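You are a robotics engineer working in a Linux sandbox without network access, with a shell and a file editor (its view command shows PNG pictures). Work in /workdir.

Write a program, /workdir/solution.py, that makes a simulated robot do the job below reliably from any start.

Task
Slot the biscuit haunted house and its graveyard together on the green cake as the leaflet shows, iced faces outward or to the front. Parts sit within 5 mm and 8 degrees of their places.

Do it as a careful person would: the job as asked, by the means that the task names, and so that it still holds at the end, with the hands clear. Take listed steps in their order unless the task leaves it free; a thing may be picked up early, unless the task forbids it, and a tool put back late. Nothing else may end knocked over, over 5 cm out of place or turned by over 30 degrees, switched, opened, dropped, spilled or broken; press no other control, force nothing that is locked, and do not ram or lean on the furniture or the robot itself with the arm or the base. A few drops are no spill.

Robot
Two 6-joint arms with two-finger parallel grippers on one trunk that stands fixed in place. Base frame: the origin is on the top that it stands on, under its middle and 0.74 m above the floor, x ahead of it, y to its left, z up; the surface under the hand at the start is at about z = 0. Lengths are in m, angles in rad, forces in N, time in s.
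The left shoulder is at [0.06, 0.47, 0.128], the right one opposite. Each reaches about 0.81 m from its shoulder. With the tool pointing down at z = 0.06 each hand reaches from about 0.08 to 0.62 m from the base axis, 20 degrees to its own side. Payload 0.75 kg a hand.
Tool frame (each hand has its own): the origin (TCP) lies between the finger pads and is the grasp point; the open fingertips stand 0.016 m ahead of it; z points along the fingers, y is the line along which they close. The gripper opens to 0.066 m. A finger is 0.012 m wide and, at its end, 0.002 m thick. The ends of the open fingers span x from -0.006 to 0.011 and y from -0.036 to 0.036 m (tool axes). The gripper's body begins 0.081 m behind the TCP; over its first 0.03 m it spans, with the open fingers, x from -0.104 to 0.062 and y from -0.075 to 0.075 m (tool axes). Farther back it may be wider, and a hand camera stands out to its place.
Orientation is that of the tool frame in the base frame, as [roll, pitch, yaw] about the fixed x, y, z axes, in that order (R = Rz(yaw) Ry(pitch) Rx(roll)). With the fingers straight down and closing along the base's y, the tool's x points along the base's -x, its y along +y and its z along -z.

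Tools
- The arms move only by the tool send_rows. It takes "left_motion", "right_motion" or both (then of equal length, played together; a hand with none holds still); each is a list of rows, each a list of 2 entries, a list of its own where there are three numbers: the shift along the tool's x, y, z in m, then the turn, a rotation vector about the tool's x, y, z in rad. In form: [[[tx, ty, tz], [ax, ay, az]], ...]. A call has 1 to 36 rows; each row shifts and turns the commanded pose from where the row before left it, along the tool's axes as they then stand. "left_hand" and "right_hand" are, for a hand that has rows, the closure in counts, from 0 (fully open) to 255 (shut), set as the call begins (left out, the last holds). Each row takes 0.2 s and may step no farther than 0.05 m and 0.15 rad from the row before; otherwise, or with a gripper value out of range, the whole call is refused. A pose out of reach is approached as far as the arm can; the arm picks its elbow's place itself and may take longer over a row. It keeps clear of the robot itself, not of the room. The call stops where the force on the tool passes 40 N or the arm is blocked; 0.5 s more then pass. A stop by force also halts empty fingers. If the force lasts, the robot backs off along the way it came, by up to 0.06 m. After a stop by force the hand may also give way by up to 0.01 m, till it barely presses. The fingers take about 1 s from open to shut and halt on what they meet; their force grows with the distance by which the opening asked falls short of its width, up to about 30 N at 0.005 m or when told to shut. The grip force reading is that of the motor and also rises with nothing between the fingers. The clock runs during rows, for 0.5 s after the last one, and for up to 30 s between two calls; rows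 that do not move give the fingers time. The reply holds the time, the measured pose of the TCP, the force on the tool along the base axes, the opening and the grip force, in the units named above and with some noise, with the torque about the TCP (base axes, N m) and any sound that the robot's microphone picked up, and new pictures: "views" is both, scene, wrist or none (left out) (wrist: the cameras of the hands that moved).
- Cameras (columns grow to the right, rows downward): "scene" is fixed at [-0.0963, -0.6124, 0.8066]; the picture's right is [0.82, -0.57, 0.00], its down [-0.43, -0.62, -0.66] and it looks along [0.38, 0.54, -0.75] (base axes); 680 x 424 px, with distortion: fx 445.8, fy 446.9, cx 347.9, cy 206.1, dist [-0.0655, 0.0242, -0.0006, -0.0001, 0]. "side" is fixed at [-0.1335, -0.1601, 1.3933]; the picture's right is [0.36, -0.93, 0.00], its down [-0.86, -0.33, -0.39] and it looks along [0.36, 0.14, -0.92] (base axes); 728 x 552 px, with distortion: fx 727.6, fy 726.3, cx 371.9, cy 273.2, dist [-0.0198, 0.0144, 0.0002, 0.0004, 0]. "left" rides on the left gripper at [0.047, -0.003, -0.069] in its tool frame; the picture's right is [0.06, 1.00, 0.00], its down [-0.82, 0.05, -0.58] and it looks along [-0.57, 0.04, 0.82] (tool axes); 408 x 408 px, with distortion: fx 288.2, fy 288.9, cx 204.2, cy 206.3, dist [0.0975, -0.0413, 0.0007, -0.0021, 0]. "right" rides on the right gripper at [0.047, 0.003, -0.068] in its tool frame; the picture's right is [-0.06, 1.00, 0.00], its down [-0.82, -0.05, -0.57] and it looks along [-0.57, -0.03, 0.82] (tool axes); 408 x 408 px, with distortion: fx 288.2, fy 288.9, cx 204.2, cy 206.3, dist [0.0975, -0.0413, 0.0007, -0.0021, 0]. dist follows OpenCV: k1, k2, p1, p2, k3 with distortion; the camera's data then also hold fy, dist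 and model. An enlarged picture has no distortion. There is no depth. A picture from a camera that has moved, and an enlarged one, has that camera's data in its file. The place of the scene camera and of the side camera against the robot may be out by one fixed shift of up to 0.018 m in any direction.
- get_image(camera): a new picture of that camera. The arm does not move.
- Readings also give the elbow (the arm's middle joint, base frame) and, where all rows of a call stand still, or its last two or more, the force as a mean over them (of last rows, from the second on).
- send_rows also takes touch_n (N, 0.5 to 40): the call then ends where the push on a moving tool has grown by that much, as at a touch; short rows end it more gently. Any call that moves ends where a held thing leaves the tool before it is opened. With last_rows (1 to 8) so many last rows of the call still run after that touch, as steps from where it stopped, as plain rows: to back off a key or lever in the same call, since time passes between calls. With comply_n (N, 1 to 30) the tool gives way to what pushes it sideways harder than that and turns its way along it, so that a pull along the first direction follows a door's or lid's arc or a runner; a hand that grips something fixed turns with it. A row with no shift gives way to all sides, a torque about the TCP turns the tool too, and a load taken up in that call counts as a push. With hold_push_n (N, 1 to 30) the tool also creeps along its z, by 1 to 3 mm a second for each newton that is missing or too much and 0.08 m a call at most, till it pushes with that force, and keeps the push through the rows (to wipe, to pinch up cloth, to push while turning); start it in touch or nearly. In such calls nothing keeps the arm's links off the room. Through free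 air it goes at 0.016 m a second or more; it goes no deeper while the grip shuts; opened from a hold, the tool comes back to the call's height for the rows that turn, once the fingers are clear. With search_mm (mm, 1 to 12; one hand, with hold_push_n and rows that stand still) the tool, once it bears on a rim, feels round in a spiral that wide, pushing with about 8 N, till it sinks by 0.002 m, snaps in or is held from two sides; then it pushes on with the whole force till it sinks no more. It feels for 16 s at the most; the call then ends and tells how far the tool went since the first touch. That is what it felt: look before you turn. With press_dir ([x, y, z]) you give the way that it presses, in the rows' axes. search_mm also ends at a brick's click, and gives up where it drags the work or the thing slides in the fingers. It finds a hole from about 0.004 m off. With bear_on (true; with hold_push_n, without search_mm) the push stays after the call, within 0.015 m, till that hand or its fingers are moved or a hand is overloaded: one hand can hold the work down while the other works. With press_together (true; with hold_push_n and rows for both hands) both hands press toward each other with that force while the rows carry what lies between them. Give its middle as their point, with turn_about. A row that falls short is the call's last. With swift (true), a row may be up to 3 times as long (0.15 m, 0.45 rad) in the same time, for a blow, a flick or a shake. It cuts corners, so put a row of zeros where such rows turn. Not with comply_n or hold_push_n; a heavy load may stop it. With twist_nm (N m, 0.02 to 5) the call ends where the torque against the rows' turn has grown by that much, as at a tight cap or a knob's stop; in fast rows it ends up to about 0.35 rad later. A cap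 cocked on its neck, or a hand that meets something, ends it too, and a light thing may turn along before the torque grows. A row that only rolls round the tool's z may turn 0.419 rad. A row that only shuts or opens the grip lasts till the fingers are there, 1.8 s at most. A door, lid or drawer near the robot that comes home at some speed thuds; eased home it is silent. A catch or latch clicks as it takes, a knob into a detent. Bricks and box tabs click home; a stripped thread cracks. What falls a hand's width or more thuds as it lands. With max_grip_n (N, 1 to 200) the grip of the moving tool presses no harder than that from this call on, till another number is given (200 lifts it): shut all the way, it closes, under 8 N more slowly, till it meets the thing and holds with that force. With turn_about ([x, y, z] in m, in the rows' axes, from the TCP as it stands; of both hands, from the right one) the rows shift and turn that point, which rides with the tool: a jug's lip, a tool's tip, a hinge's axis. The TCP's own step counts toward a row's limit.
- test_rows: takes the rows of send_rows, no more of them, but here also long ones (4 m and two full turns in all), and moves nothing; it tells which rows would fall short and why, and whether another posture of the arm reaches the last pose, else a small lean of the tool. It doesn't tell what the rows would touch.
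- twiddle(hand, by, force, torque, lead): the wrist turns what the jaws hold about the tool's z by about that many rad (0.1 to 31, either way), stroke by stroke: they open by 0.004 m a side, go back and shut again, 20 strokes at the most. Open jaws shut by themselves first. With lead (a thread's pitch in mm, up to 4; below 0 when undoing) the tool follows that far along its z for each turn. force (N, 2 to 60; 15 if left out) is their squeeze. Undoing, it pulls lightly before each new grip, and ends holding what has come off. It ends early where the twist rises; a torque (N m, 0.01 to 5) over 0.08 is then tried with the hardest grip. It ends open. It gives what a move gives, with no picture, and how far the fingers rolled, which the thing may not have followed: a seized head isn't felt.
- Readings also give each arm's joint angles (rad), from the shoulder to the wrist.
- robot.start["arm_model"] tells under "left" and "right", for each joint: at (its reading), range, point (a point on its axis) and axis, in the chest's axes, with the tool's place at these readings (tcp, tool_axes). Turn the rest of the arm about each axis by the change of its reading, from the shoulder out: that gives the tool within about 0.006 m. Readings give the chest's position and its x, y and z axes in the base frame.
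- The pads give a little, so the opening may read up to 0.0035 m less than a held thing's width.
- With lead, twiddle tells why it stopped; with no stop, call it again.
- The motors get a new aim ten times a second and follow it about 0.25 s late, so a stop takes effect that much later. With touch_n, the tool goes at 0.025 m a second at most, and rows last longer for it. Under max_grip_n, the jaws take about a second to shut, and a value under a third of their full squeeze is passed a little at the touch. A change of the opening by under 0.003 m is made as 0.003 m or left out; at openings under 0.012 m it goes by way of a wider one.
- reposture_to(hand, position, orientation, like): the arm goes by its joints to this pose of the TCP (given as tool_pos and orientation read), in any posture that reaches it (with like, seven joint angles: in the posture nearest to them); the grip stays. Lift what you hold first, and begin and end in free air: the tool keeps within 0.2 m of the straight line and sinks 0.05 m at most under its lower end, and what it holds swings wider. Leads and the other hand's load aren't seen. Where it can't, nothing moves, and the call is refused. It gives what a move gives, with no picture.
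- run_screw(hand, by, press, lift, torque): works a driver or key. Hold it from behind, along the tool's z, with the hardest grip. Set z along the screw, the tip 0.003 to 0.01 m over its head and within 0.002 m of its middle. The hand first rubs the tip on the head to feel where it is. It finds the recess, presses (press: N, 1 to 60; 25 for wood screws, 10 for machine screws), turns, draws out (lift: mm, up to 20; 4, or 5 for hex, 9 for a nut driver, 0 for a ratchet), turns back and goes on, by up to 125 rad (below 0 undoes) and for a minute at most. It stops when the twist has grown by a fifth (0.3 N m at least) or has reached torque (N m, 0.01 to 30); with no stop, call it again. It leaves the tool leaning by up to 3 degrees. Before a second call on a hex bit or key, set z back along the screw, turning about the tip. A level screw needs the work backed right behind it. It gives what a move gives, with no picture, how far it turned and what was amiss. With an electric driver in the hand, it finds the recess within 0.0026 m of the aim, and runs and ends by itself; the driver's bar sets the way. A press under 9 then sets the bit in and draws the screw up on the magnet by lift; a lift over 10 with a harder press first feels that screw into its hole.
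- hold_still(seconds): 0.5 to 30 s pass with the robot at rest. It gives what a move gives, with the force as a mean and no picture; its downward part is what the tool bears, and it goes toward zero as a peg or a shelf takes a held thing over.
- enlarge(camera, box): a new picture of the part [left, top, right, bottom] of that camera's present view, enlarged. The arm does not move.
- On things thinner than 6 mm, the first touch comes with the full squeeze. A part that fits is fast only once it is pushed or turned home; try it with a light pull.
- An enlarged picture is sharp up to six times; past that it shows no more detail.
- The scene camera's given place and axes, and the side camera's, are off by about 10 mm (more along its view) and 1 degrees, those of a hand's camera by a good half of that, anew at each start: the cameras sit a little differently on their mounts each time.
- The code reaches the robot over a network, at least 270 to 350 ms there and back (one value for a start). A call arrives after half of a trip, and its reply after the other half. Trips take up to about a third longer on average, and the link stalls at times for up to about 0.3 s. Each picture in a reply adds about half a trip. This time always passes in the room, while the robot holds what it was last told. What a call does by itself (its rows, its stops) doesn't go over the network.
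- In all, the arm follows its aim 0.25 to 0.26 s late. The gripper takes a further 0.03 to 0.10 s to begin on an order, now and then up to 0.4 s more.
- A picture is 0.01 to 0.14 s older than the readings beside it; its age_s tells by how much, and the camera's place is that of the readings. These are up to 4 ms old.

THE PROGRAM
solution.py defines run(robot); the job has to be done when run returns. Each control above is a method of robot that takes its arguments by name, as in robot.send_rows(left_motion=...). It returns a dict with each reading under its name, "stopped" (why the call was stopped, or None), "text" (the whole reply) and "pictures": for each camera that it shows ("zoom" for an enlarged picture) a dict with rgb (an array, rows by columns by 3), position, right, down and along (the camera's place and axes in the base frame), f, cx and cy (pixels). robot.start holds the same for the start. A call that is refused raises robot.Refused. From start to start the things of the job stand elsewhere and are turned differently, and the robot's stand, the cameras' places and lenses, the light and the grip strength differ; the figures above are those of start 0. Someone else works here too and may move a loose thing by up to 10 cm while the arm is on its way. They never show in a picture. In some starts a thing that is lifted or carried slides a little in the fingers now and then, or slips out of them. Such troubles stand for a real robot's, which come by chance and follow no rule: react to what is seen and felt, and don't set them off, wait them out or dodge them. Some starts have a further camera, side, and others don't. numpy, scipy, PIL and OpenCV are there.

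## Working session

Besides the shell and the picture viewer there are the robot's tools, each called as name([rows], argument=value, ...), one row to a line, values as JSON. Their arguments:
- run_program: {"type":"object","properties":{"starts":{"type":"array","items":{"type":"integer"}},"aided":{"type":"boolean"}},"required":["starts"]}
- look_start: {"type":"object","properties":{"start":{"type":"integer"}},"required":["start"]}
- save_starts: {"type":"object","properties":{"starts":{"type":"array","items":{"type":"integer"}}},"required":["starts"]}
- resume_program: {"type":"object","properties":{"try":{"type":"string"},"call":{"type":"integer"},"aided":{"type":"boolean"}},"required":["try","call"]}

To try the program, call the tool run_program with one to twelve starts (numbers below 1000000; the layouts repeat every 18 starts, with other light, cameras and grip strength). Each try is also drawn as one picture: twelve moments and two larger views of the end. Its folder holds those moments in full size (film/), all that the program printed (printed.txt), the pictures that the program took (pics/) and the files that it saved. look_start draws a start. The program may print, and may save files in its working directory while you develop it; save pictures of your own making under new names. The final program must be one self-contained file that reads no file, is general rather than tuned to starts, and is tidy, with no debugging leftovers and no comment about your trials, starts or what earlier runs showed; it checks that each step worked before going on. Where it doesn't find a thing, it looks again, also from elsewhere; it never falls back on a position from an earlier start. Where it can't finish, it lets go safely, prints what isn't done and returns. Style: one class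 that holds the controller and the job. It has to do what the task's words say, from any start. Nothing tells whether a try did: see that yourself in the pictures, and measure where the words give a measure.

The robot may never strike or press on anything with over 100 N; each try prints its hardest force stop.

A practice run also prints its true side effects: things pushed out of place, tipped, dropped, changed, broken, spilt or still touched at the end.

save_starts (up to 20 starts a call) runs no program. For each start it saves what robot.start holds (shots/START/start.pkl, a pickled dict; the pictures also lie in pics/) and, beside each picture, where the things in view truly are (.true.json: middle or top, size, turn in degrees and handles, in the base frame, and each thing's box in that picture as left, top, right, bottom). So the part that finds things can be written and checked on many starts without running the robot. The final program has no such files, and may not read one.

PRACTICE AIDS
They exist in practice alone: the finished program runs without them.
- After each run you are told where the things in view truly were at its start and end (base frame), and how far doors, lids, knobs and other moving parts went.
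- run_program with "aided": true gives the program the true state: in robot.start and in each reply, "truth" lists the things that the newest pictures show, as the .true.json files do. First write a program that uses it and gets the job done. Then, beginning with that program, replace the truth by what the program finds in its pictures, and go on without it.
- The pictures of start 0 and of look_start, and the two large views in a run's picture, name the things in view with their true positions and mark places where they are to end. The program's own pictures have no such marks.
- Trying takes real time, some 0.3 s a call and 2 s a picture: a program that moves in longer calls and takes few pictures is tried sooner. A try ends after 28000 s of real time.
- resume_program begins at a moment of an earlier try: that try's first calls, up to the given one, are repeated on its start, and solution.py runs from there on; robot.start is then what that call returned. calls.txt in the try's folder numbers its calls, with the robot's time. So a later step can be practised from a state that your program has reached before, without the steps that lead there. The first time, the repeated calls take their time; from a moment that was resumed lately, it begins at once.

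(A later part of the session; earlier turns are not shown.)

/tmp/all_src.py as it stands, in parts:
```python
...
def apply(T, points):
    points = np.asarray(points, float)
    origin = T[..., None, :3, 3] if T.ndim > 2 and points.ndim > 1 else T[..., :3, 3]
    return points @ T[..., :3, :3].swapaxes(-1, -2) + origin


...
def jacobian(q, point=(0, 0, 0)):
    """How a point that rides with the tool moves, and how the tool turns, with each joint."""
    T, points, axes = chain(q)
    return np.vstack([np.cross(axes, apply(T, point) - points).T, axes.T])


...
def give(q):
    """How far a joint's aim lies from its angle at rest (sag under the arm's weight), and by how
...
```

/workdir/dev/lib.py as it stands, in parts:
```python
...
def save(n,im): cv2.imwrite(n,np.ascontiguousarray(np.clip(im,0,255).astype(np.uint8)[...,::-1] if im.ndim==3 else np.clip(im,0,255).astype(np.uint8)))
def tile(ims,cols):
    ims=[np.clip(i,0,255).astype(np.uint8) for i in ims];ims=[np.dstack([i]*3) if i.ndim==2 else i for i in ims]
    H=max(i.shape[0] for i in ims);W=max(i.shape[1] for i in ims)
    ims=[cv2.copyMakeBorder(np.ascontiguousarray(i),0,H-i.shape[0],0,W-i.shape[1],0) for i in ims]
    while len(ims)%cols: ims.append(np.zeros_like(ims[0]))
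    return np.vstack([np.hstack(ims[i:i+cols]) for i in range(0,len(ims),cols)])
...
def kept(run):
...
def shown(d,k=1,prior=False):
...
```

```bash
cd /workdir/dev; cat > c10.py <<'EOF'
from lib import *
for s in sys.argv[1:]:
    D=pickle.load(open(f'/workdir/runs/{s}/play.pkl','rb'))
    for d in D:
        if d['tag'][1]=='strokes':
            print(d['tag'],' | '.join(f"{dz}: {e1[0]*1e3:.1f} {e1[1]*1e3:.1f} {e1[2]*1e3:.1f}" for dz,q0,a0,qg,q1,e0,e1 in d['S']));continue
        e=(apply(d['true'],.07*Z)-apply(d['tool'],.07*Z))*1e3
        if d['tag'][1]=='start': print('q',d['q'])
        print(d['tag'][1:],e.round(1),*(['creep',((d['q']-d['q0'])*1e3).round(1)] if abs(d['q']-d['q0']).max()>8e-4 else []),end='\n' if d['tag'][1] in('start',) else ' ')
    print()
EOF
python c10.py 040_start20 | sed 's/  */ /g'
```

```text
q [-0.93 0.13 1.69 -0.07 1.31 0.68]
('start',) [ 0.1 -0.2 -0.1] creep [-2.2 0.6 -1.1 2.9 -1. -0.9]
(0, 1) [ 0.1 -0.1 -0.1] creep [-2.7 0.6 -1.4 2.9 -1.6 -2.7] (0, -1) [ 0.4 -0.2 -0.2] creep [-2.9 -0.3 -0. 3.5 -1.9 -1.5] (0, -1) [-0. -0.3 0. ] creep [-2.2 0.6 -0.8 3.2 -0.8 -2.2] (0, 1) [ 0.1 -0.1 -0.1] creep [-2.2 1.5 -1.4 3.1 -1.1 -1.7] (1, 1) [0.2 0.2 0.2] creep [-2.8 0.1 -0.8 1.9 -2.9 -2.4] (1, -1) [ 0.1 -0.1 -0. ] creep [-1.8 0.4 -1.2 1.9 -1.6 -1.8] (1, -1) [ 0.1 -0.2 -0.3] creep [-1.5 0.8 -2.3 2.6 0. -1.9] (1, 1) [ 0.3 -0.4 0. ] creep [-2.2 0.1 -0.7 3.1 -1.6 -1.2] (2, 1) [ 0.3 -0. -0.1] creep [-2.7 1.1 -1.2 2.8 -0.7 -1.9] (2, -1) [ 0.4 -0.3 -0.1] creep [-2.1 0.6 -1.2 2.4 -1. -1.7] (2, -1) [ 0.2 -0.2 -0.3] creep [-1.8 0.2 -1.1 3.1 -1. -1.3] (2, 1) [ 0.3 0.1 -0.2] creep [-2.6 0.8 -2.5 1.7 -0.6 -2.6] (3, 1) [ 0.4 -0.3 -0.4] creep [-1.9 0.3 -1.6 1.8 0.1 -1. ] (3, -1) [ 0.3 -0.2 0.1] creep [-1.6 0.8 -1.4 2. -0.4 -2.3] (3, -1) [ 0.4 -0.2 -0.1] creep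 [-2.9 0.6 -0.9 3.2 -1.3 -2.7] (3, 1) [ 0.4 -0.1 0. ] creep [-2.4 0.6 -1. 2.7 -0.5 -2.2] (4, 1) [-0.1 0. -0.2] creep [-2.3 1.9 -3.1 3.1 0. -1.8] (4, -1) [ 0.3 -0.2 -0.1] creep [-2.2 0.8 -1.3 2.6 -0.8 -2.9] (4, -1) [ 0.2 -0.2 -0.2] creep [-2. 0.2 -0.9 2.2 -0.2 -1.6] (4, 1) [ 0.2 -0.2 -0. ] creep [-1.7 0.8 -1.2 3. -1. -2.1] ('z', -10) [ 0.4 0.1 -0. ] creep [-2. 0.8 -1.1 1.8 -0.8 -2.6] ('z', -10) [ 0.2 -0.2 -0.3] creep [-1.9 0.4 -0.5 2.2 -1.1 -2.6] ('z', 20) [ 0.1 -0. -0.4] creep [-2.4 0.2 -2. 3.7 0. -2.4] ('z', -30) [ 0.2 -0.2 -0.2] creep [-2.8 0.1 -0.3 3.1 -0.9 -3. ] ('z', 30) [ 0.4 0.1 -0.3] creep [-2.2 1.2 -2.5 2.2 0.3 -1.8] (0, 'strokes') 3: -0.1 -0.5 1.5 | 10: 0.3 -0.9 -0.9 | 3: -0.6 0.3 0.6 | 10: -0.9 -1.5 0.5 | 3: -1.1 0.7 -0.7 | 10: 0.0 0.3 1.7 | 3: -1.8 0.9 -0.2 | 10: -0.4 -2.0 0.9 | 3: 0.1 0.4 0.5 | 10: 1.2 -0.7 1.5 | 3: 0.7 -0.6 0.9 | 10: 0.0 -1.5 -0.8 | 3: 0.1 -0.4 1.3 | 10: -0.0 -0.8 -0.2
q [-0.92 0.14 1.68 -0.08 1.32 -0.91]
('start',) [ 0.5 -0.2 0.8] creep [-0.2 0.7 0.2 -0.4 0.3 1. ]
(0, 1) [ 0.8 -0.4 1.6] creep [ 0.2 0.5 -0.4 -0.1 1.1 1.2] (0, -1) [ 0.7 -0.2 0.5] (0, -1) [0.5 0.2 0.3] creep [-0.6 0.7 -0.8 0.6 0.9 0.4] (0, 1) [0.7 0.1 0.4] (1, 1) [0.4 0.2 0.4] creep [-0.7 0.2 -0.8 0.4 1.6 0.7] (1, -1) [0.4 0.2 0.5] creep [-0.3 0.6 -0.7 0.1 1. 0.6] (1, -1) [ 0.4 -0.2 0.2] creep [ 0.1 -0.4 -0.7 -0.2 0.9 1.2] (1, 1) [ 0.7 -0. 0.4] creep [-0.9 0.5 -0.6 -0.2 1.1 0.3] (2, 1) [ 0.5 -0.3 0.3] creep [ 0.1 0.4 -0.7 -0.1 2. 0.6] (2, -1) [ 0.4 -0.1 0.3] creep [ 0.1 0.5 -1.2 0.5 1.6 0.6] (2, -1) [ 0.3 0.3 -0.1] creep [-0. 0.6 -0.7 -0.7 1.8 0.7] (2, 1) [0.5 0.1 0.6] (3, 1) [ 0.6 -0.2 0.8] creep [ 0.4 -0.9 0.6 0.4 0.4 1.3] (3, -1) [ 0.5 -0. 0.5] creep [ 0.6 0.1 -0.7 -0.3 1.4 1.3] (3, -1) [ 0.6 -0.1 0.3] creep [-0. 0.1 -0.2 -0.7 0.9 1.6] (3, 1) [ 0.4 -0.2 0.1] creep [ 0.2 0.3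 -1.3 -0.6 2.7 1.6] (4, 1) [ 0.5 -0.3 0.4] creep [ 0.4 -0.3 -0.9 -0.4 1.8 1. ] (4, -1) [ 0.4 -0. 0.2] creep [ 0.6 0.4 -1.7 -0.1 1.9 0.9] (4, -1) [0.6 0. 0.1] creep [-0. -0. -0.1 -0.9 0.5 0.3] (4, 1) [ 0.6 -0.1 0.5] creep [ 0.1 0.1 0. -0.1 0.7 1.1] ('z', -10) [ 0.4 -0.1 0.3] creep [-0. 0.3 -1.4 -0.1 2.1 1.3] ('z', -10) [ 0.3 -0.2 0.5] creep [ 0.4 -0.3 0.4 -0.5 -0.4 1.1] ('z', 20) [0.4 0. 0.6] creep [-0.5 1.3 -1. 0.9 1. 0. ] ('z', -30) [ 0.1 -0.1 0.3] creep [ 0.1 -0.7 0.4 -0.5 1.5 0.6] ('z', 30) [ 0.4 -0.4 0.6] creep [-0.3 0. -0.1 0.2 -0.9 0.5] (1, 'strokes') 3: -0.5 -1.0 1.5 | 10: -0.2 -0.1 -0.0 | 3: -0.5 0.7 0.8 | 10: 0.3 -0.3 1.5 | 3: 0.8 -0.1 -0.2 | 10: -0.0 -0.1 -0.4 | 3: 0.8 -0.7 1.2 | 10: 0.5 0.6 0.4 | 3: 1.5 -1.8 2.8 | 10: 0.2 -0.2 -0.6 | 3: -0.5 -0.3 0.3 | 10: 0.2 -0.9 1.0 | 3: 0.5 -0.5 1.6 | 10: 0.8 -0.5 2.4
q [-1.07 -0.27 2.29 0.38 0.55 -0.68]
('start',) [ 0.5 0.1 -0.3] creep [-1.8 0.9 -1.6 0.2 2.3 -0.8]
(0, -1) [ 0.5 0. -0.1] creep [-1.4 -0.1 -1.1 1.9 2.7 -3. ] (0, 1) [ 0.6 -0.1 -0.3] creep [-0.2 -0.6 -0.4 2.5 2.1 -2. ] (1, 1) [ 0.1 -0.1 0.1] creep [-0.3 1. -0.9 2.1 1.1 -1.8] (2, 1) [ 0. -0.1 0.3] creep [-1.5 1.2 -1.2 3. 2.5 -2.7] (2, 'strokes') 3: -0.5 1.3 0.6 | 10: -0.1 2.0 -1.6 | 3: 0.5 -0.6 0.1 | 10: 0.8 -0.4 1.8 | 3: 0.3 0.2 1.3 | 10: -0.2 0.3 -0.4 | 3: -0.3 -0.3 0.4 | 10: 0.2 0.5 2.4 | 3: -0.8 -0.7 0.8 | 10: -0.1 -0.8 0.7 | 3: 0.2 -0.5 -0.5 | 10: -1.6 0.3 -0.4 | 3: 2.4 -1.1 2.0 | 10: -0.7 1.6 0.7
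```

```bash
cd /workdir/dev; cat > c11.py <<'EOF'
from lib import *
for s in ('040_start20','040_start26'):
    D=pickle.load(open(f'/workdir/runs/{s}/play.pkl','rb'))
    for d in D:
        if d['tag'][1]=='strokes':
            S=d['S'];q0,a0,qg,q1,e0,e1=[np.array([x[k] for x in S]) for k in range(1,7)]
            J=jacobian(q0[0],.07*Z)[:3]
            print(d['tag'],'settled rms',np.sqrt((e0**2).mean(0))*1e3,'after',np.sqrt((e1**2).mean(0))*1e3,'joint err rms',np.sqrt(((q1-qg)**2).mean(0))*1e3,'lateral lever',np.hypot(J[0],J[1]))
            if d['tag'][0]==0:
                for x in S: print('  ',x[0],'want',((x[3]-x[1])*1e3).round(1),'err',((x[4]-x[3])*1e3).round(1),'aim',((x[2]-x[1]-give(x[1])[0])*1e3).round(1))
EOF
python c11.py | sed 's/  */ /g'
```

```text
(0, 'strokes') settled rms [0.32 0.47 0.46] after [0.76 0.96 0.98] joint err rms [2.14 2.14 2.92 2.69 3.45 4.94] lateral lever [0.39 0.05 0.34 0.26 0.27 0. ]
 3 want [ 1.6 -0.7 12.2 -2.1 -14.6 2.2] err [ 1.4 -3.8 0.2 -3.7 -0.6 4.6] aim [-0. 0.1 -0.6 0. 1.1 0.1]
 10 want [ 0. 12.3 21.3 -0.5 -29.2 1.2] err [-1. 2.3 0. 0.4 -3.9 -1. ] aim [ 0.1 1.8 -1.1 -0.3 1.6 0.5]
 3 want [ 1.7 5.9 2.3 -2. -1.8 2.1] err [ 2.4 -2.7 1.7 -4.8 0.8 4.4] aim [ 0.2 0.1 -0.1 0. 1.1 -0. ]
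 10 want [ -0.7 7.4 26.1 -0.4 -34.5 -2.4] err [-4.4 -1.1 -0.3 0.5 -1.8 -9.5] aim [-0. -0. 0.7 -0.5 -0.6 -0.6]
 3 want [-0. -0.2 8.3 1.4 -9.8 1. ] err [-0.4 -0.7 3.4 -1.2 0.2 -0.9] aim [-0.2 0. -0.4 0.8 0.7 0.2]
 10 want [ 0.2 4.9 27.6 -0.7 -34.6 -5.2] err [ 0.1 0.8 -7.1 0.7 10. -4.3] aim [-0. -0.4 0.1 -0. 0.8 -2.4]
 3 want [-0.5 3.2 7.1 1.8 -9.1 -0.6] err [-3. -0.4 1.2 0.8 5.3 -4.1] aim [ 0.1 0.4 -0.9 0.4 1.4 0. ]
 10 want [ -0.6 7.6 24.8 -4.3 -36.1 0.8] err [-1.6 -0.5 -2.3 -3.4 -2.1 0.8] aim [ 0.1 0.1 0.1 -2.1 -1.1 0.7]
 3 want [ 1.5 6.6 2. -2.4 -4.2 6.1] err [ 3.9 -0.5 -0.8 -4.6 2.2 8.1] aim [ 0. 1. -1.2 -0.1 1.2 1.7]
 10 want [ 0.1 3.7 29.3 1.6 -39.3 -4.9] err [ 1.6 -1.4 -3.1 0. -0.3 -4.2] aim [ 0.1 0.1 0.1 0.7 -0.5 -2. ]
 3 want [ 1.1 -1.1 13.5 -1.6 -17.1 1.1] err [ 2.5 1.1 -4.7 -2.9 2.6 4.8] aim [ 0.2 0.1 0.1 -0.3 -0.2 0.1]
 10 want [ 0.8 6.7 25.7 -2.2 -36.2 1. ] err [ 0.6 4.6 -3.4 -4.2 -1.3 6.2] aim [ 0.2 -0.1 0.2 -0.7 -0.9 0.2]
 3 want [ 0.7 2.7 7.9 -0.1 -10.5 -2.7] err [-0.4 -2.6 -1.1 -0. 0.6 -4.1] aim [-0. 0.1 -0.1 0.5 0.2 -1.6]
 10 want [ -1.1 10.9 22.7 1.6 -34.2 2.3] err [-0.2 1.5 -1.5 -1.6 -0.7 3. ] aim [-0. 0.6 0.3 0.2 -1.4 1.4]
(1, 'strokes') settled rms [0.34 0.3 0.47] after [0.62 0.72 1.33] joint err rms [2.02 1.98 3.1 2.74 3.03 4.12] lateral lever [0.39 0.05 0.34 0.26 0.27 0. ]
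(2, 'strokes') settled rms [0.38 0.29 0.34] after [0.89 0.93 1.2 ] joint err rms [1.72 3.93 3.06 6.19 3.31 7.39] lateral lever [0.4 0.04 0.35 0.13 0.24 0. ]
(0, 'strokes') settled rms [0.32 0.3 0.57] after [0.81 1. 1.49] joint err rms [1.18 2.66 3.3 2.22 2.25 2.93] lateral lever [0.42 0.06 0.33 0.26 0.27 0. ]
 3 want [ 0.7 1.9 7.4 -1.7 -9.3 2.5] err [ 0.2 -0.7 -7.2 -0.8 1.6 -1.3] aim [-0.3 0.3 -0.4 0.2 0.6 0.3]
 10 want [ 0.2 7.5 26.6 -0.7 -32.7 1.6] err [ 2.2 1.5 -0.4 -2.9 0.5 2.6] aim [-0.1 1. -0.1 -0. 0.7 0.5]
 3 want [ -0.5 -2.8 11. -0.1 -14. -0.6] err [-0.4 2.3 -3.3 -3.6 0.6 0.2] aim [ 0.1 -0.9 0. -0.7 -0.3 0.3]
 10 want [ 0.5 7.9 23.6 -0.8 -32.2 -0.3] err [ 1.4 -1.6 0.6 1.9 -0.2 -1.5] aim [-0.1 -0.1 0.1 0. -0.5 -0.4]
 3 want [ -2.5 2.2 8.8 3.5 -10.9 -6.1] err [-0.9 -2.4 -0.1 2. -3.2 -2.5] aim [-0.3 0.1 0.1 0.3 0.1 -1.5]
 10 want [ -1.8 11.1 19.6 3.2 -25.7 1.3] err [ 0.4 -3.2 3.9 -1.3 -5. 6.1] aim [-0.3 0.9 -0.7 0.6 1.2 1.2]
 3 want [ 0.5 2.6 8.8 -1.5 -12.6 3.1] err [ 2.3 -2.9 -5. -1.8 -3. 2.8] aim [ 0. -0. 0.6 -0.3 -1.2 1. ]
 10 want [ 0.7 11.3 19.4 -0.5 -25.4 2.4] err [-0.5 -2.6 -0. -3.2 0.7 -1.3] aim [ 0. 0.2 -0.3 0.1 1. 0.7]
 3 want [ 0.6 0.6 11.2 -1.5 -13.9 -2.5] err [-0.2 -0.6 0.5 -1.5 -0.7 -2. ] aim [ 0. 0.2 0.4 -0.3 -0.5 -1.3]
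 10 want [ -0.9 4.4 27. -0.6 -32.4 1.2] err [-1. -2.9 -3. -1.8 2.2 2.7] aim [-0.1 0.2 -0.3 -0.7 1.2 0.9]
 3 want [-2.6 4.8 1.6 3.9 -2.4 -2.4] err [ 1.5 -4.5 3.6 2.2 -2.6 0.9] aim [-0.1 0.2 -1.1 -0. 1.6 0.4]
 10 want [ 1.3 8.4 19.5 -2. -29. 1.4] err [ 1.1 -3.4 -2.1 -1.5 3. 4.7] aim [ 0. -0.4 -0.4 -0.1 -0.5 -0. ]
 3 want [ 1.5 3.2 4.1 -2.5 -4.1 4.2] err [-1.1 -3.3 -3.1 -1.3 1.2 -2.4] aim [ 0.3 -0. -0.1 -0.6 0.9 1.3]
 10 want [ -0.1 5. 26.3 -0.2 -35.3 -2.5] err [-0.6 2.5 -3.4 -3.1 0.6 -4.1] aim [-0.1 -0.1 -0.1 -0. -0.2 -1. ]
(1, 'strokes') settled rms [0.34 0.35 0.6 ] after [0.77 0.79 1.41] joint err rms [1.12 2.59 2.29 2.13 2.42 2.76] lateral lever [0.42 0.05 0.33 0.26 0.27 0. ]
(2, 'strokes') settled rms [0.44 0.42 0.61] after [0.9 1.03 1.48] joint err rms [ 1.98 2.27 3.04 10.54 1.82 10.76] lateral lever [0.43 0.04 0.35 0.13 0.22 0. ]
```

```bash
cd /workdir/dev; grep -h "plan bat\|closed bat\|PLACED bat" ../runs/039_*/log.txt | sed 's/  */ /g' | cut -c1-90; python - <<'EOF'
from lib import *
ims=[]
for r,n in (('039_start19','bat'),('039_start20','bat'),('039_start19','gravestone')):
    K=[d for d in kept(r) if d['name']==n and d['tag']=='fit' and (n=='bat' or d['call']>590)]
    for d in K[1:4]: ims+=shown(d,1)
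save('/tmp/a.png',tile(ims[:12],4))
EOF
```

```text
246 plan bat right 7.959 handover [ 4.25 56.83 0. ] [-0.61 -0.79 0. ]
258 closed bat 10.5 6.0 3.2
281 closed bat 10.5 5.7 2.3
304 PLACED bat 0.918 [-0.32 -0.66 -0.17 -0.01 -0.11 -0.01]
294 plan bat left 0.602 [-2.32 48.41 0. ] [ 0.59 -0.81 0. ]
304 closed bat 10.7 6.0 2.5
327 PLACED bat 0.927 [-0.25 0.18 -0.38 0.19 -0.38 0. ]
258 plan bat right 7.515 handover [ 2.14 57.75 0. ] [-0.24 -0.97 0. ]
262 plan bat right 7.996 handover [ 6.34 50.64 0. ] [-0.63 -0.77 0. ]
270 closed bat 10.5 6.0 2.5
298 closed bat 10.8 6.0 1.9
302 closed bat 10.8 6.0 1.1
307 closed bat 10.5 6.0 2.5
331 PLACED bat 0.915 [ 0.28 -0.57 -0.8 0.15 0.16 -0. ]
330 plan bat left 0.578 [-1.74 55.32 0. ] [ 0.64 -0.77 0. ]
361 closed bat 10.5 6.1 3.1
275 plan bat right 1.558 [-4.98 55.62 0. ] [ 0.81 -0.59 0. ]
285 closed bat 10.4 5.9 4.4
302 PLACED bat 0.97 [ 0.36 -0.42 0.18 -0.1 -0.09 0.01]
308 plan bat left 0.529 [-2.13 54.32 0. ] [ 0.61 -0.79 0. ]
320 closed bat 10.6 6.2 3.1
323 plan bat left 0.008 [-1.37 55.38 0. ] [ 0.61 -0.79 0. ]
324 plan bat left 0.008 [-1.37 55.38 0. ] [ 0.61 -0.79 0. ]
```

View /tmp/a.png

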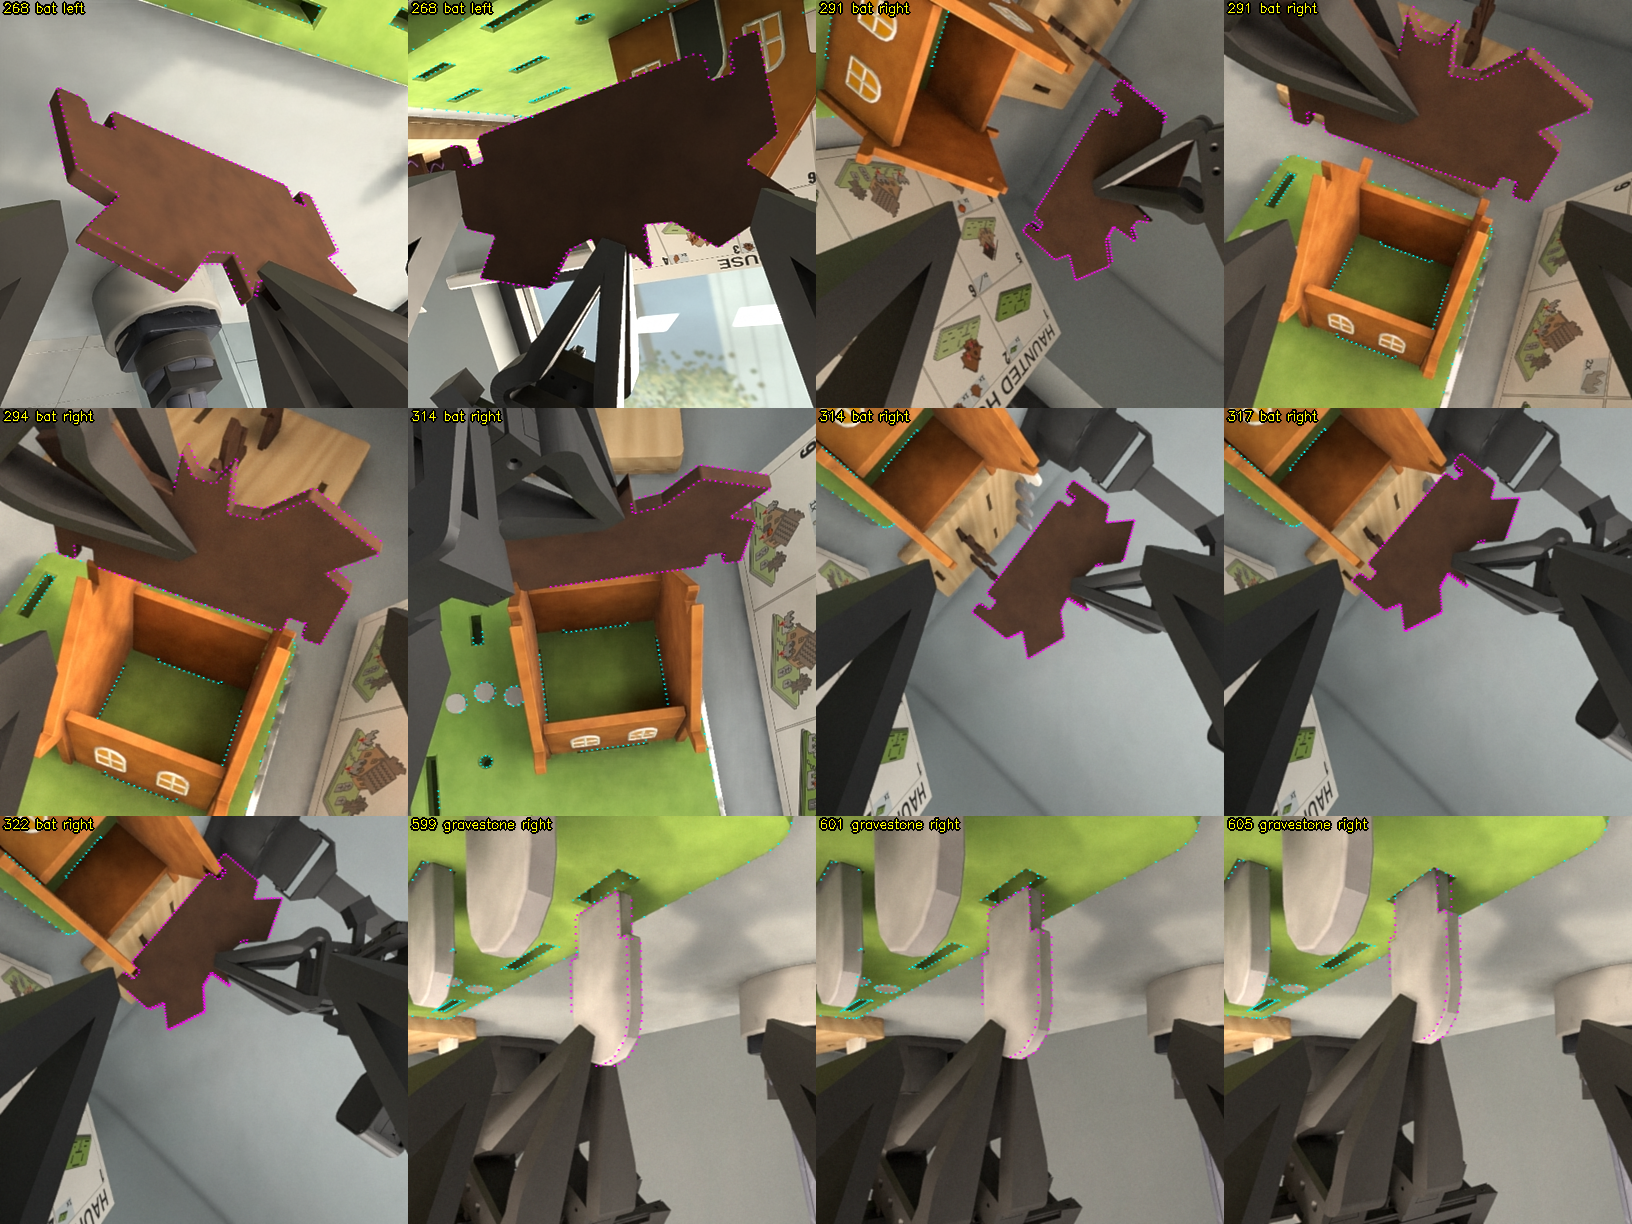

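```bash
cd /workdir/dev; wc -l src/*; cat build.sh; cat src/0_head.py src/a_math.py src/d_kit.py
```

```text
   17 src/0_head.py
  179 src/a_math.py
  125 src/b_shapes.py
  208 src/c_vision.py
  130 src/d_kit.py
   97 src/e_hand.py
  272 src/m_motion.py
  261 src/n_look.py
   94 src/p_job.py
  239 src/q_steps.py
 1622 total
#!/bin/bash
# usage: build.sh [experiment.py]  -> /workdir/solution.py
cd /workdir/dev
cat src/*.py > /workdir/solution.py
if [ -n "$1" ]; then cat dbg.py "$@" >> /workdir/solution.py; fi
python -m py_compile /workdir/solution.py && wc -l /workdir/solution.py
"""Builds the biscuit haunted house and its graveyard on the green cake.

The hands' cameras and joints are calibrated on the cake. Each part is then found by its edges,
pinched lightly, handed to the other arm if need be, and lowered into its place while the free
hand's camera watches.
"""
import math
from types import SimpleNamespace as Record

import cv2
import numpy as np
from scipy.optimize import linear_sum_assignment
from scipy.sparse.csgraph import dijkstra
from scipy.spatial.transform import Rotation

MM = 0.001
DEG = math.pi / 180


# ---------------------------------------------------------------- rigid motions
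# A pose is a 4 x 4 matrix. Most functions here also take stacks of poses or angles.

X, Y, Z = np.eye(3)
HERE = np.eye(4)


def length(v):
    return np.linalg.norm(v, axis=-1)


def unit(v):
    return v / (length(v)[..., None] + 1e-12)


def about(axis, angle):
    x, y, z = axis
    K = np.array([[0, -z, y], [z, 0, -x], [-y, x, 0]])
    angle = np.asarray(angle)[..., None, None]
    return np.eye(3) + np.sin(angle) * K + (1 - np.cos(angle)) * (K @ K)


def turn(vector):
    return cv2.Rodrigues(np.asarray(vector, float))[0]


def turn_vector(R):
    s = 0.5 * np.array([R[2, 1] - R[1, 2], R[0, 2] - R[2, 0], R[1, 0] - R[0, 1]])
    sine, cosine = np.linalg.norm(s), 0.5 * (np.trace(R) - 1)
    if cosine < -0.99:
        return Rotation.from_matrix(R).as_rotvec()
    return s * np.arctan2(sine, cosine) / sine if sine > 1e-12 else s


def pose(position=(0, 0, 0), R=np.eye(3)):
    position = np.asarray(position, float)
    T = np.zeros(np.broadcast_shapes(position.shape[:-1], R.shape[:-2]) + (4, 4))
    T[..., :3, :3], T[..., :3, 3], T[..., 3, 3] = R, position, 1
    return T


def spin(axis, angle):
    return pose(R=about(axis, angle))


def flat_pose(x, y, z, yaw):
    return pose((x, y, z), about(Z, yaw))


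def yaw_of(T):
    return np.arctan2(T[..., 1, 0], T[..., 0, 0])


def invert(T):
    R = T[..., :3, :3].swapaxes(-1, -2)
    return pose(-(R @ T[..., :3, 3:])[..., 0], R)


def apply(T, points):
    points = np.asarray(points, float)
    origin = T[..., None, :3, 3] if T.ndim > 2 and points.ndim > 1 else T[..., :3, 3]
    return points @ T[..., :3, :3].swapaxes(-1, -2) + origin


def twist(x):
    """The pose that shifts by x[:3] and turns by the rotation vector x[3:]."""
    return pose(x[:3], turn(x[3:6]))


def untwist(T):
    return np.r_[T[:3, 3], turn_vector(T[:3, :3])]


def carried(T):
    """Takes a small shift and turn from the frame T to the frame in which T is given."""
    R = T[:3, :3]
    return np.block([[R, np.cross(np.eye(3), T[:3, 3]) @ R], [np.zeros((3, 3)), R]])


def shifted(T, by):
    return pose(by) @ T


def turned_at(point, motion):
    """The same turn, made about another point."""
    return pose(point) @ motion @ pose(-np.asarray(point))


def blend(A, B, t):
    R = A[:3, :3] @ turn(t * turn_vector(A[:3, :3].T @ B[:3, :3]))
    return pose(A[:3, 3] + t * (B[:3, 3] - A[:3, 3]), R)


def apart(A, B, point=(0, 0, 0)):
    """Distance (at a point that rides with them) and angle between two poses."""
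    return length(apply(A, point) - apply(B, point)), length(turn_vector(A[:3, :3].T @ B[:3, :3]))


def short_of(value, wanted, scale):
    """A cost that is nil from the wanted value up, and one at a scale's length below it."""
    return (np.maximum(wanted - value, 0) / scale) ** 2


# ---------------------------------------------------------------- the arm

UPPER_ARM = np.array([0.05955, 0.0, 0.3])
KINK = math.atan2(UPPER_ARM[0], UPPER_ARM[2])
FOREARM, HAND = 0.3, 0.1998
JOINT_LOW = np.array([-2.2, -1.4, 0.45, -2.6, 0.2, -3.05])
JOINT_HIGH = np.array([2.2, 1.22, 3.10, 2.6, 2.199, 3.05])
JOINT_SETS = np.array([[(k >> bit) & 1 for bit in range(6)] for k in range(1, 64)], float)
JOINT_TRAVEL = np.array([0.45, 0.4, 0.3, 0.15, 0.15, 0.08])
NUDGE_NOISE = 1e-3 * np.array([0.4, 1.5, 1.0, 0.5, 0.5, 0.5])
ARM_SPREAD = np.array([0.02, 0.02, 0.02, 0.06, 0.06, 0.06] + [0.005] * 6 + [0.002] * 3 + [0.005] * 2)
VIEW_SPREAD = np.array([0.2 * MM] * 3 + [0.0006] * 3)


def frames(q):
    """The poses of the upper arm, the forearm and the tool, seen from the shoulder."""
    upper = about(Z, q[..., 0]) @ about(Y, q[..., 1])
    fore = upper @ about(Y, q[..., 2])
    hand = fore @ about(Z, q[..., 3]) @ about(Y, q[..., 4]) @ about(Z, q[..., 5])
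    elbow = upper @ UPPER_ARM
    return (pose(R=upper @ about(Y, KINK)), pose(elbow, fore),
            pose(elbow + FOREARM * fore[..., 2] + HAND * hand[..., 2], hand))


def chain(q):
    """The tool's pose, a point on each joint's axis, and the axes."""
    _, fore, T = frames(q)
    elbow, wrist, level = fore[:3, 3], apply(fore, FOREARM * Z), fore[:3, 1]
    axes = np.array([Z, level, level, fore[:3, 2], fore[:3, :3] @ about(Z, q[3])[:, 1], T[:3, 2]])
    return T, np.array([np.zeros(3), np.zeros(3), elbow, wrist, wrist, wrist]), axes


def joints_for(T):
    """Joint angles (elbow up) for a tool pose seen from the shoulder; stretched if too far."""
    x, y, z = np.moveaxis(T[..., :3, 3] - HAND * T[..., :3, 2], -1, 0)
    upper = length(UPPER_ARM)
    c = np.clip((x * x + y * y + z * z - upper ** 2 - FOREARM ** 2) / (2 * upper * FOREARM), -1, 1)
    waist, bend = np.arctan2(y, x), np.arccos(c)
    lean = np.arctan2(np.hypot(x, y), z) - np.arctan2(FOREARM * np.sin(bend), upper + FOREARM * c)
    R = about(Y, -lean - bend) @ about(Z, -waist) @ T[..., :3, :3]
    return np.stack([waist, lean - KINK, bend + KINK, np.arctan2(R[..., 1, 2], R[..., 0, 2]),
                     np.arccos(np.clip(R[..., 2, 2], -1, 1)), np.arctan2(R[..., 2, 1], -R[..., 2, 0])], -1)


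def jacobian(q, point=(0, 0, 0)):
    """How a point that rides with the tool moves, and how the tool turns, with each joint."""
    T, points, axes = chain(q)
    return np.vstack([np.cross(axes, apply(T, point) - points).T, axes.T])


def spare_travel(q):
    """How far the joint that is nearest to its limit can still go."""
    return np.minimum(q - JOINT_LOW, JOINT_HIGH - q).min(axis=-1)


def eased(count):
    """Shares of a way, in steps that begin and end gently."""
    t = np.arange(1, count + 1) / count
    return t - 0.8 * np.sin(2 * math.pi * t) / (2 * math.pi)


def give(q):
    """How far a joint's aim lies from its angle at rest (sag under the arm's weight), and by how
    much more when it just moves (friction), rad."""
    T, points, axes = chain(q)
    masses = ((0.8, 2, 0.65 * points[2]), (0.75, 3, 0.4 * points[2] + 0.6 * points[3]),
              (0.9, 6, points[3] + 0.1 * T[:3, 2] - 0.015 * T[:3, 0]))
    torque = np.zeros(6)
    for mass, carried_by, centre in masses:
        lever, a = centre - points[:carried_by], axes[:carried_by]
        torque[:carried_by] += 9.81 * mass * (a[:, 1] * lever[:, 0] - a[:, 0] * lever[:, 1])
    sag = np.array([0.0, -2.0, -0.7, -7.0, -12.0, -20.0]) * torque
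    friction = np.array([3.0, 4.5 + 1.7 * abs(torque[1]), 4.5, 3.0, 4.0, 3.0])
    return 1e-3 * sag, 1e-3 * friction


# ---------------------------------------------------------------- the kit (mm)
# The cake's frame lies on its top, in the middle of the house: x to the back, y to the left.
# A rack's lies on the table, under its gable. A part's lies at its foot: y up, z out of the icing.

CAKE_TOP = 21.5 * MM
CAKE_MIDDLE = np.array([-40, -45, 0]) * MM
SLOTS = [(50, 0, 7.6, 60.6), (-50, 0, 7.6, 60.6), (0, 48, 50.6, 7.6), (0, -48, 50.6, 7.6),
         (12, -145, 7.6, 36.6), (-70, -107, 7.6, 24.6), (-70, -167, 7.6, 24.6), (-122, -140, 7.6, 24.6),
         (-92, 55, 7.6, 24.6), (-134, 63, 7.6, 44.6), (-134, -63, 7.6, 44.6)]
PEG_HOLE = (-94, -50)
UPRIGHT = pose(R=np.array([-Y, Z, -X]).T)


def cake_shape():
    """The cake. Its outline, slots and hole are chamfered; a path of low stones lies on it."""
    edges = []
    for z, back, slopes, crease in ((-1.5, 0, (45, 90), 1.0), (0, 1.5, (0, 45), 0.0)):
        edges.append(rim(rectangle(back - 150, 70 - back, back - 200, 110 - back, 12 - back), z, slopes, 12, 0.3 * crease))
        edges.append(rim(circle(*PEG_HOLE, 4.5 + back, 10)[::-1], z, slopes, crease=crease))
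        for x, y, deep, wide in SLOTS:
            a, b = deep / 2 + back, wide / 2 + back
            edges.append(rim(rectangle(x - a, x + a, y - b, y + b)[::-1], z, slopes, crease=crease))
    for k in range(4):
        for radius, z, slopes in ((7.3, 1, (0, 50)), (8.2, 0, (180, 50))):
            edges.append(rim(circle(-68 - 22 * k, 3 if k % 2 else -3, radius, 12), z, slopes, crease=0))
    return prism(rectangle(-150, 70, -200, 110, 12), -CAKE_TOP / MM, 0, np.vstack(edges))


def rack_shape():
    outline = rectangle(-242, 22, -120, 120, 9)
    return prism(outline, 0, 22, rim(outline, 22, (0, 90), 12, crease=0.2, contour=0.6))


def biscuit(half):
    """A biscuit's shape, with its balls, its area and its centre of mass."""
    outline = mirrored(half)
    shape = prism(outline, -3.5, 3.5, np.vstack([rim(outline, 3.2, (0, 90), 2.5, crease=0.2),
                                                 rim(outline, -3.2, (180, 90), 2.5, crease=0.2)]))
    points = np.vstack([outline, along(outline, 14)[0]]) * MM
    shape.balls = np.c_[points, np.zeros(len(points)), np.full(len(points), 3.5 * MM)]
    moments = cv2.moments(outline.astype(np.float32))
    shape.area, shape.centre = moments["m00"] * MM ** 2, moments["m01"] / moments["m00"] * MM * Y
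    return shape


def pumpkin():
    """A body on a peg. Its edges are points of its skin with their normals; those that a camera
    sees at a grazing angle make its contour."""
    body = [(16 * math.cos(a), 28 + 12 * math.sin(a)) for a in np.arange(-75, 76, 7.5) * DEG]
    half = np.array([(3, 0), (4, 1), *body, (2, 40), (2, 45)])
    shape = biscuit(half)
    shape.box[:, 2], shape.round, shape.centre = (-12 * MM, 12 * MM), True, 28 * MM * Y
    side = rim(np.vstack([(0, 0), half, (0, 45)]), 0, (90, 90), 2.0)
    side = side[side[:, 0] > 1.5 * MM]
    turns = about(Y, np.arange(0, 360, 5) * DEG)
    shape.edges = np.concatenate([side[:, k:k + 3] @ turns for k in (0, 6)], -1).reshape(-1, 6)
    shape.balls = np.array([(0, 4, 0, 5), (0, 12, 0, 5), (0, 28, 0, 16)]) * MM
    return shape


CAKE, RACK = cake_shape(), rack_shape()
GABLE = biscuit([(30, 0), (30, 16), (55, 16), (55, 64), (59.5, 66.2), (76.5, 80.3), (73, 84.3), (68.6, 83.4),
                 (61.8, 77.3), (5.4, 144.5), (4, 142.5), (4, 129.5)])
BRANCHES = np.array([(25, 0), (14, 30), (27, 42), (42, 44), (40, 53), (26, 54), (32, 74), (23, 76), (14, 57), (12, 86)])
SHAPES = {
    "plain gable": GABLE,
    "house front": GABLE,
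    "side wall": biscuit([(25, 0), (25, 16), (45.5, 16), (45.5, 82)]),
    "bat": biscuit([(44, 0), (46, 2), (46, 10), (54.6, 10), (54.6, 2), (56, 0), (64, 0), (64, 34), (52, 40),
                    (66, 56), (36.5, 68), (22.5, 54), (10.5, 52), (9, 70), (4, 62)]),
    "roof": biscuit([(43, 0), (45.3, 3), (45.3, 8), (55, 8), (55, 3), (57.2, 0), (68, 0), (68, 93)]),
    "split tree": biscuit([(18, 0), (18, 16), *(BRANCHES + (0, 16)), (6.2, 102), (4.2, 98.5), (4.1, 51.8)]),
    "pointed tree": biscuit([(4.1, 36), (4.2, 2.8), (6.1, 0), *BRANCHES, (0, 98)]),
    "gravestone": biscuit([(12, 0), (12, 16), (16, 16), (16, 42), (14, 50), (8, 56), (0, 58)]),
    "ghost": biscuit([(12, 0), (12, 16), (18, 16), (14, 36), (22, 46), (13, 50), (12, 62), (6, 68), (0, 70)]),
    "fence": biscuit([(22, 0), (22, 16), (31, 16), (31, 42), (24.8, 51), (18.5, 42), (18.5, 33), (6.2, 33),
                      (6.2, 42), (0, 51)]),
    "pumpkin": pumpkin(),
}
SEATS = {
    "left": [("house front", 0, 0), ("split tree", -75, 60), ("pointed tree", -75, -60),
             ("side wall", -150, 62), ("side wall", -150, -62), ("gravestone", -220, 96.4),
             ("gravestone", -220, 34.4), ("gravestone", -220, -27.6), ("ghost", -220, -91.6)],
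    "right": [("plain gable", 0, 0), ("roof", -55, 0), ("roof", -110, 0), ("bat", -165, 0),
              ("fence", -220, 85), ("fence", -220, -8)],
}


def standing(x, y, z=-16, yaw=0, lean=0):
    """The pose of a part with its foot here; at no yaw its icing faces the front."""
    return flat_pose(x * MM, y * MM, z * MM, yaw * DEG) @ UPRIGHT @ spin(X, -lean * DEG)


def place(kind, poses, clear=55, mouth=16, skew=0, steeper=0, on=()):
    """Where a part goes: equally good poses, the lifts (mm) at which it is clear of all and at
    which it begins to engage, the yaw with which it comes down, how much steeper than it will
    lie it is set on its notches, and the kinds that carry it."""
    return Record(kind=kind, poses=poses, clear=clear * MM, mouth=mouth * MM, skew=skew * DEG, on=on,
                  release=turned_at(np.array([0, 8, 3.5]) * MM, spin(X, steeper * DEG)))


GABLES = ("plain gable", "house front")
LEAFLET = [
    place("plain gable", [standing(50, 0)], clear=45),
    place("house front", [standing(-50, 0)], clear=45),
    place("side wall", [standing(0, 48, yaw=-90)], clear=115, skew=32),
    place("side wall", [standing(0, -48, yaw=90)], clear=115, skew=32),
    place("bat", [standing(0, 0, 103.5, yaw) for yaw in (90, -90)], mouth=25, on=GABLES),
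    place("roof", [standing(0, 69.6, 57.4, -90, 40)], clear=40, mouth=10, steeper=30, on=GABLES),
    place("roof", [standing(0, -69.6, 57.4, 90, 40)], clear=40, mouth=10, steeper=30, on=GABLES),
    place("split tree", [standing(12, -145)]),
    place("pointed tree", [standing(12, -145, 0, yaw) for yaw in (90, -90)], 110, 86, on=("split tree",)),
    place("gravestone", [standing(-70, -107)]),
    place("gravestone", [standing(-70, -167)]),
    place("gravestone", [standing(-122, -140)]),
    place("pumpkin", [standing(*PEG_HOLE, yaw=yaw) for yaw in range(0, 360, 20)]),
    place("ghost", [standing(-92, 55)]),
    place("fence", [standing(-134, 63)]),
    place("fence", [standing(-134, -63)]),
]

# What the arms keep away from, in the cake's frame: the table, the walls of its corner, the
# leaning leaflet and the other things on the right.
ROOM = [(block(-600, 400, -1200, 600, -150, -21.5), HERE), (block(-800, 400, 520, 700, -50, 900), HERE),
        (block(320, 500, -1200, 600, -50, 900), HERE),
        (prism(np.array([(98, -22), (320, -22), (320, 255), (262, 255)]), -215, 310), spin(X, 90 * DEG)),
        (block(30, 110, -660, -570, -22, 165), HERE), (block(-170, 400, -1200, -600, -22, 110), HERE)]
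RACK_ZONES = {"left": block(-250, 180, 150, 460, -22, 135), "right": block(-270, 200, -560, -220, -22, 135)}
```

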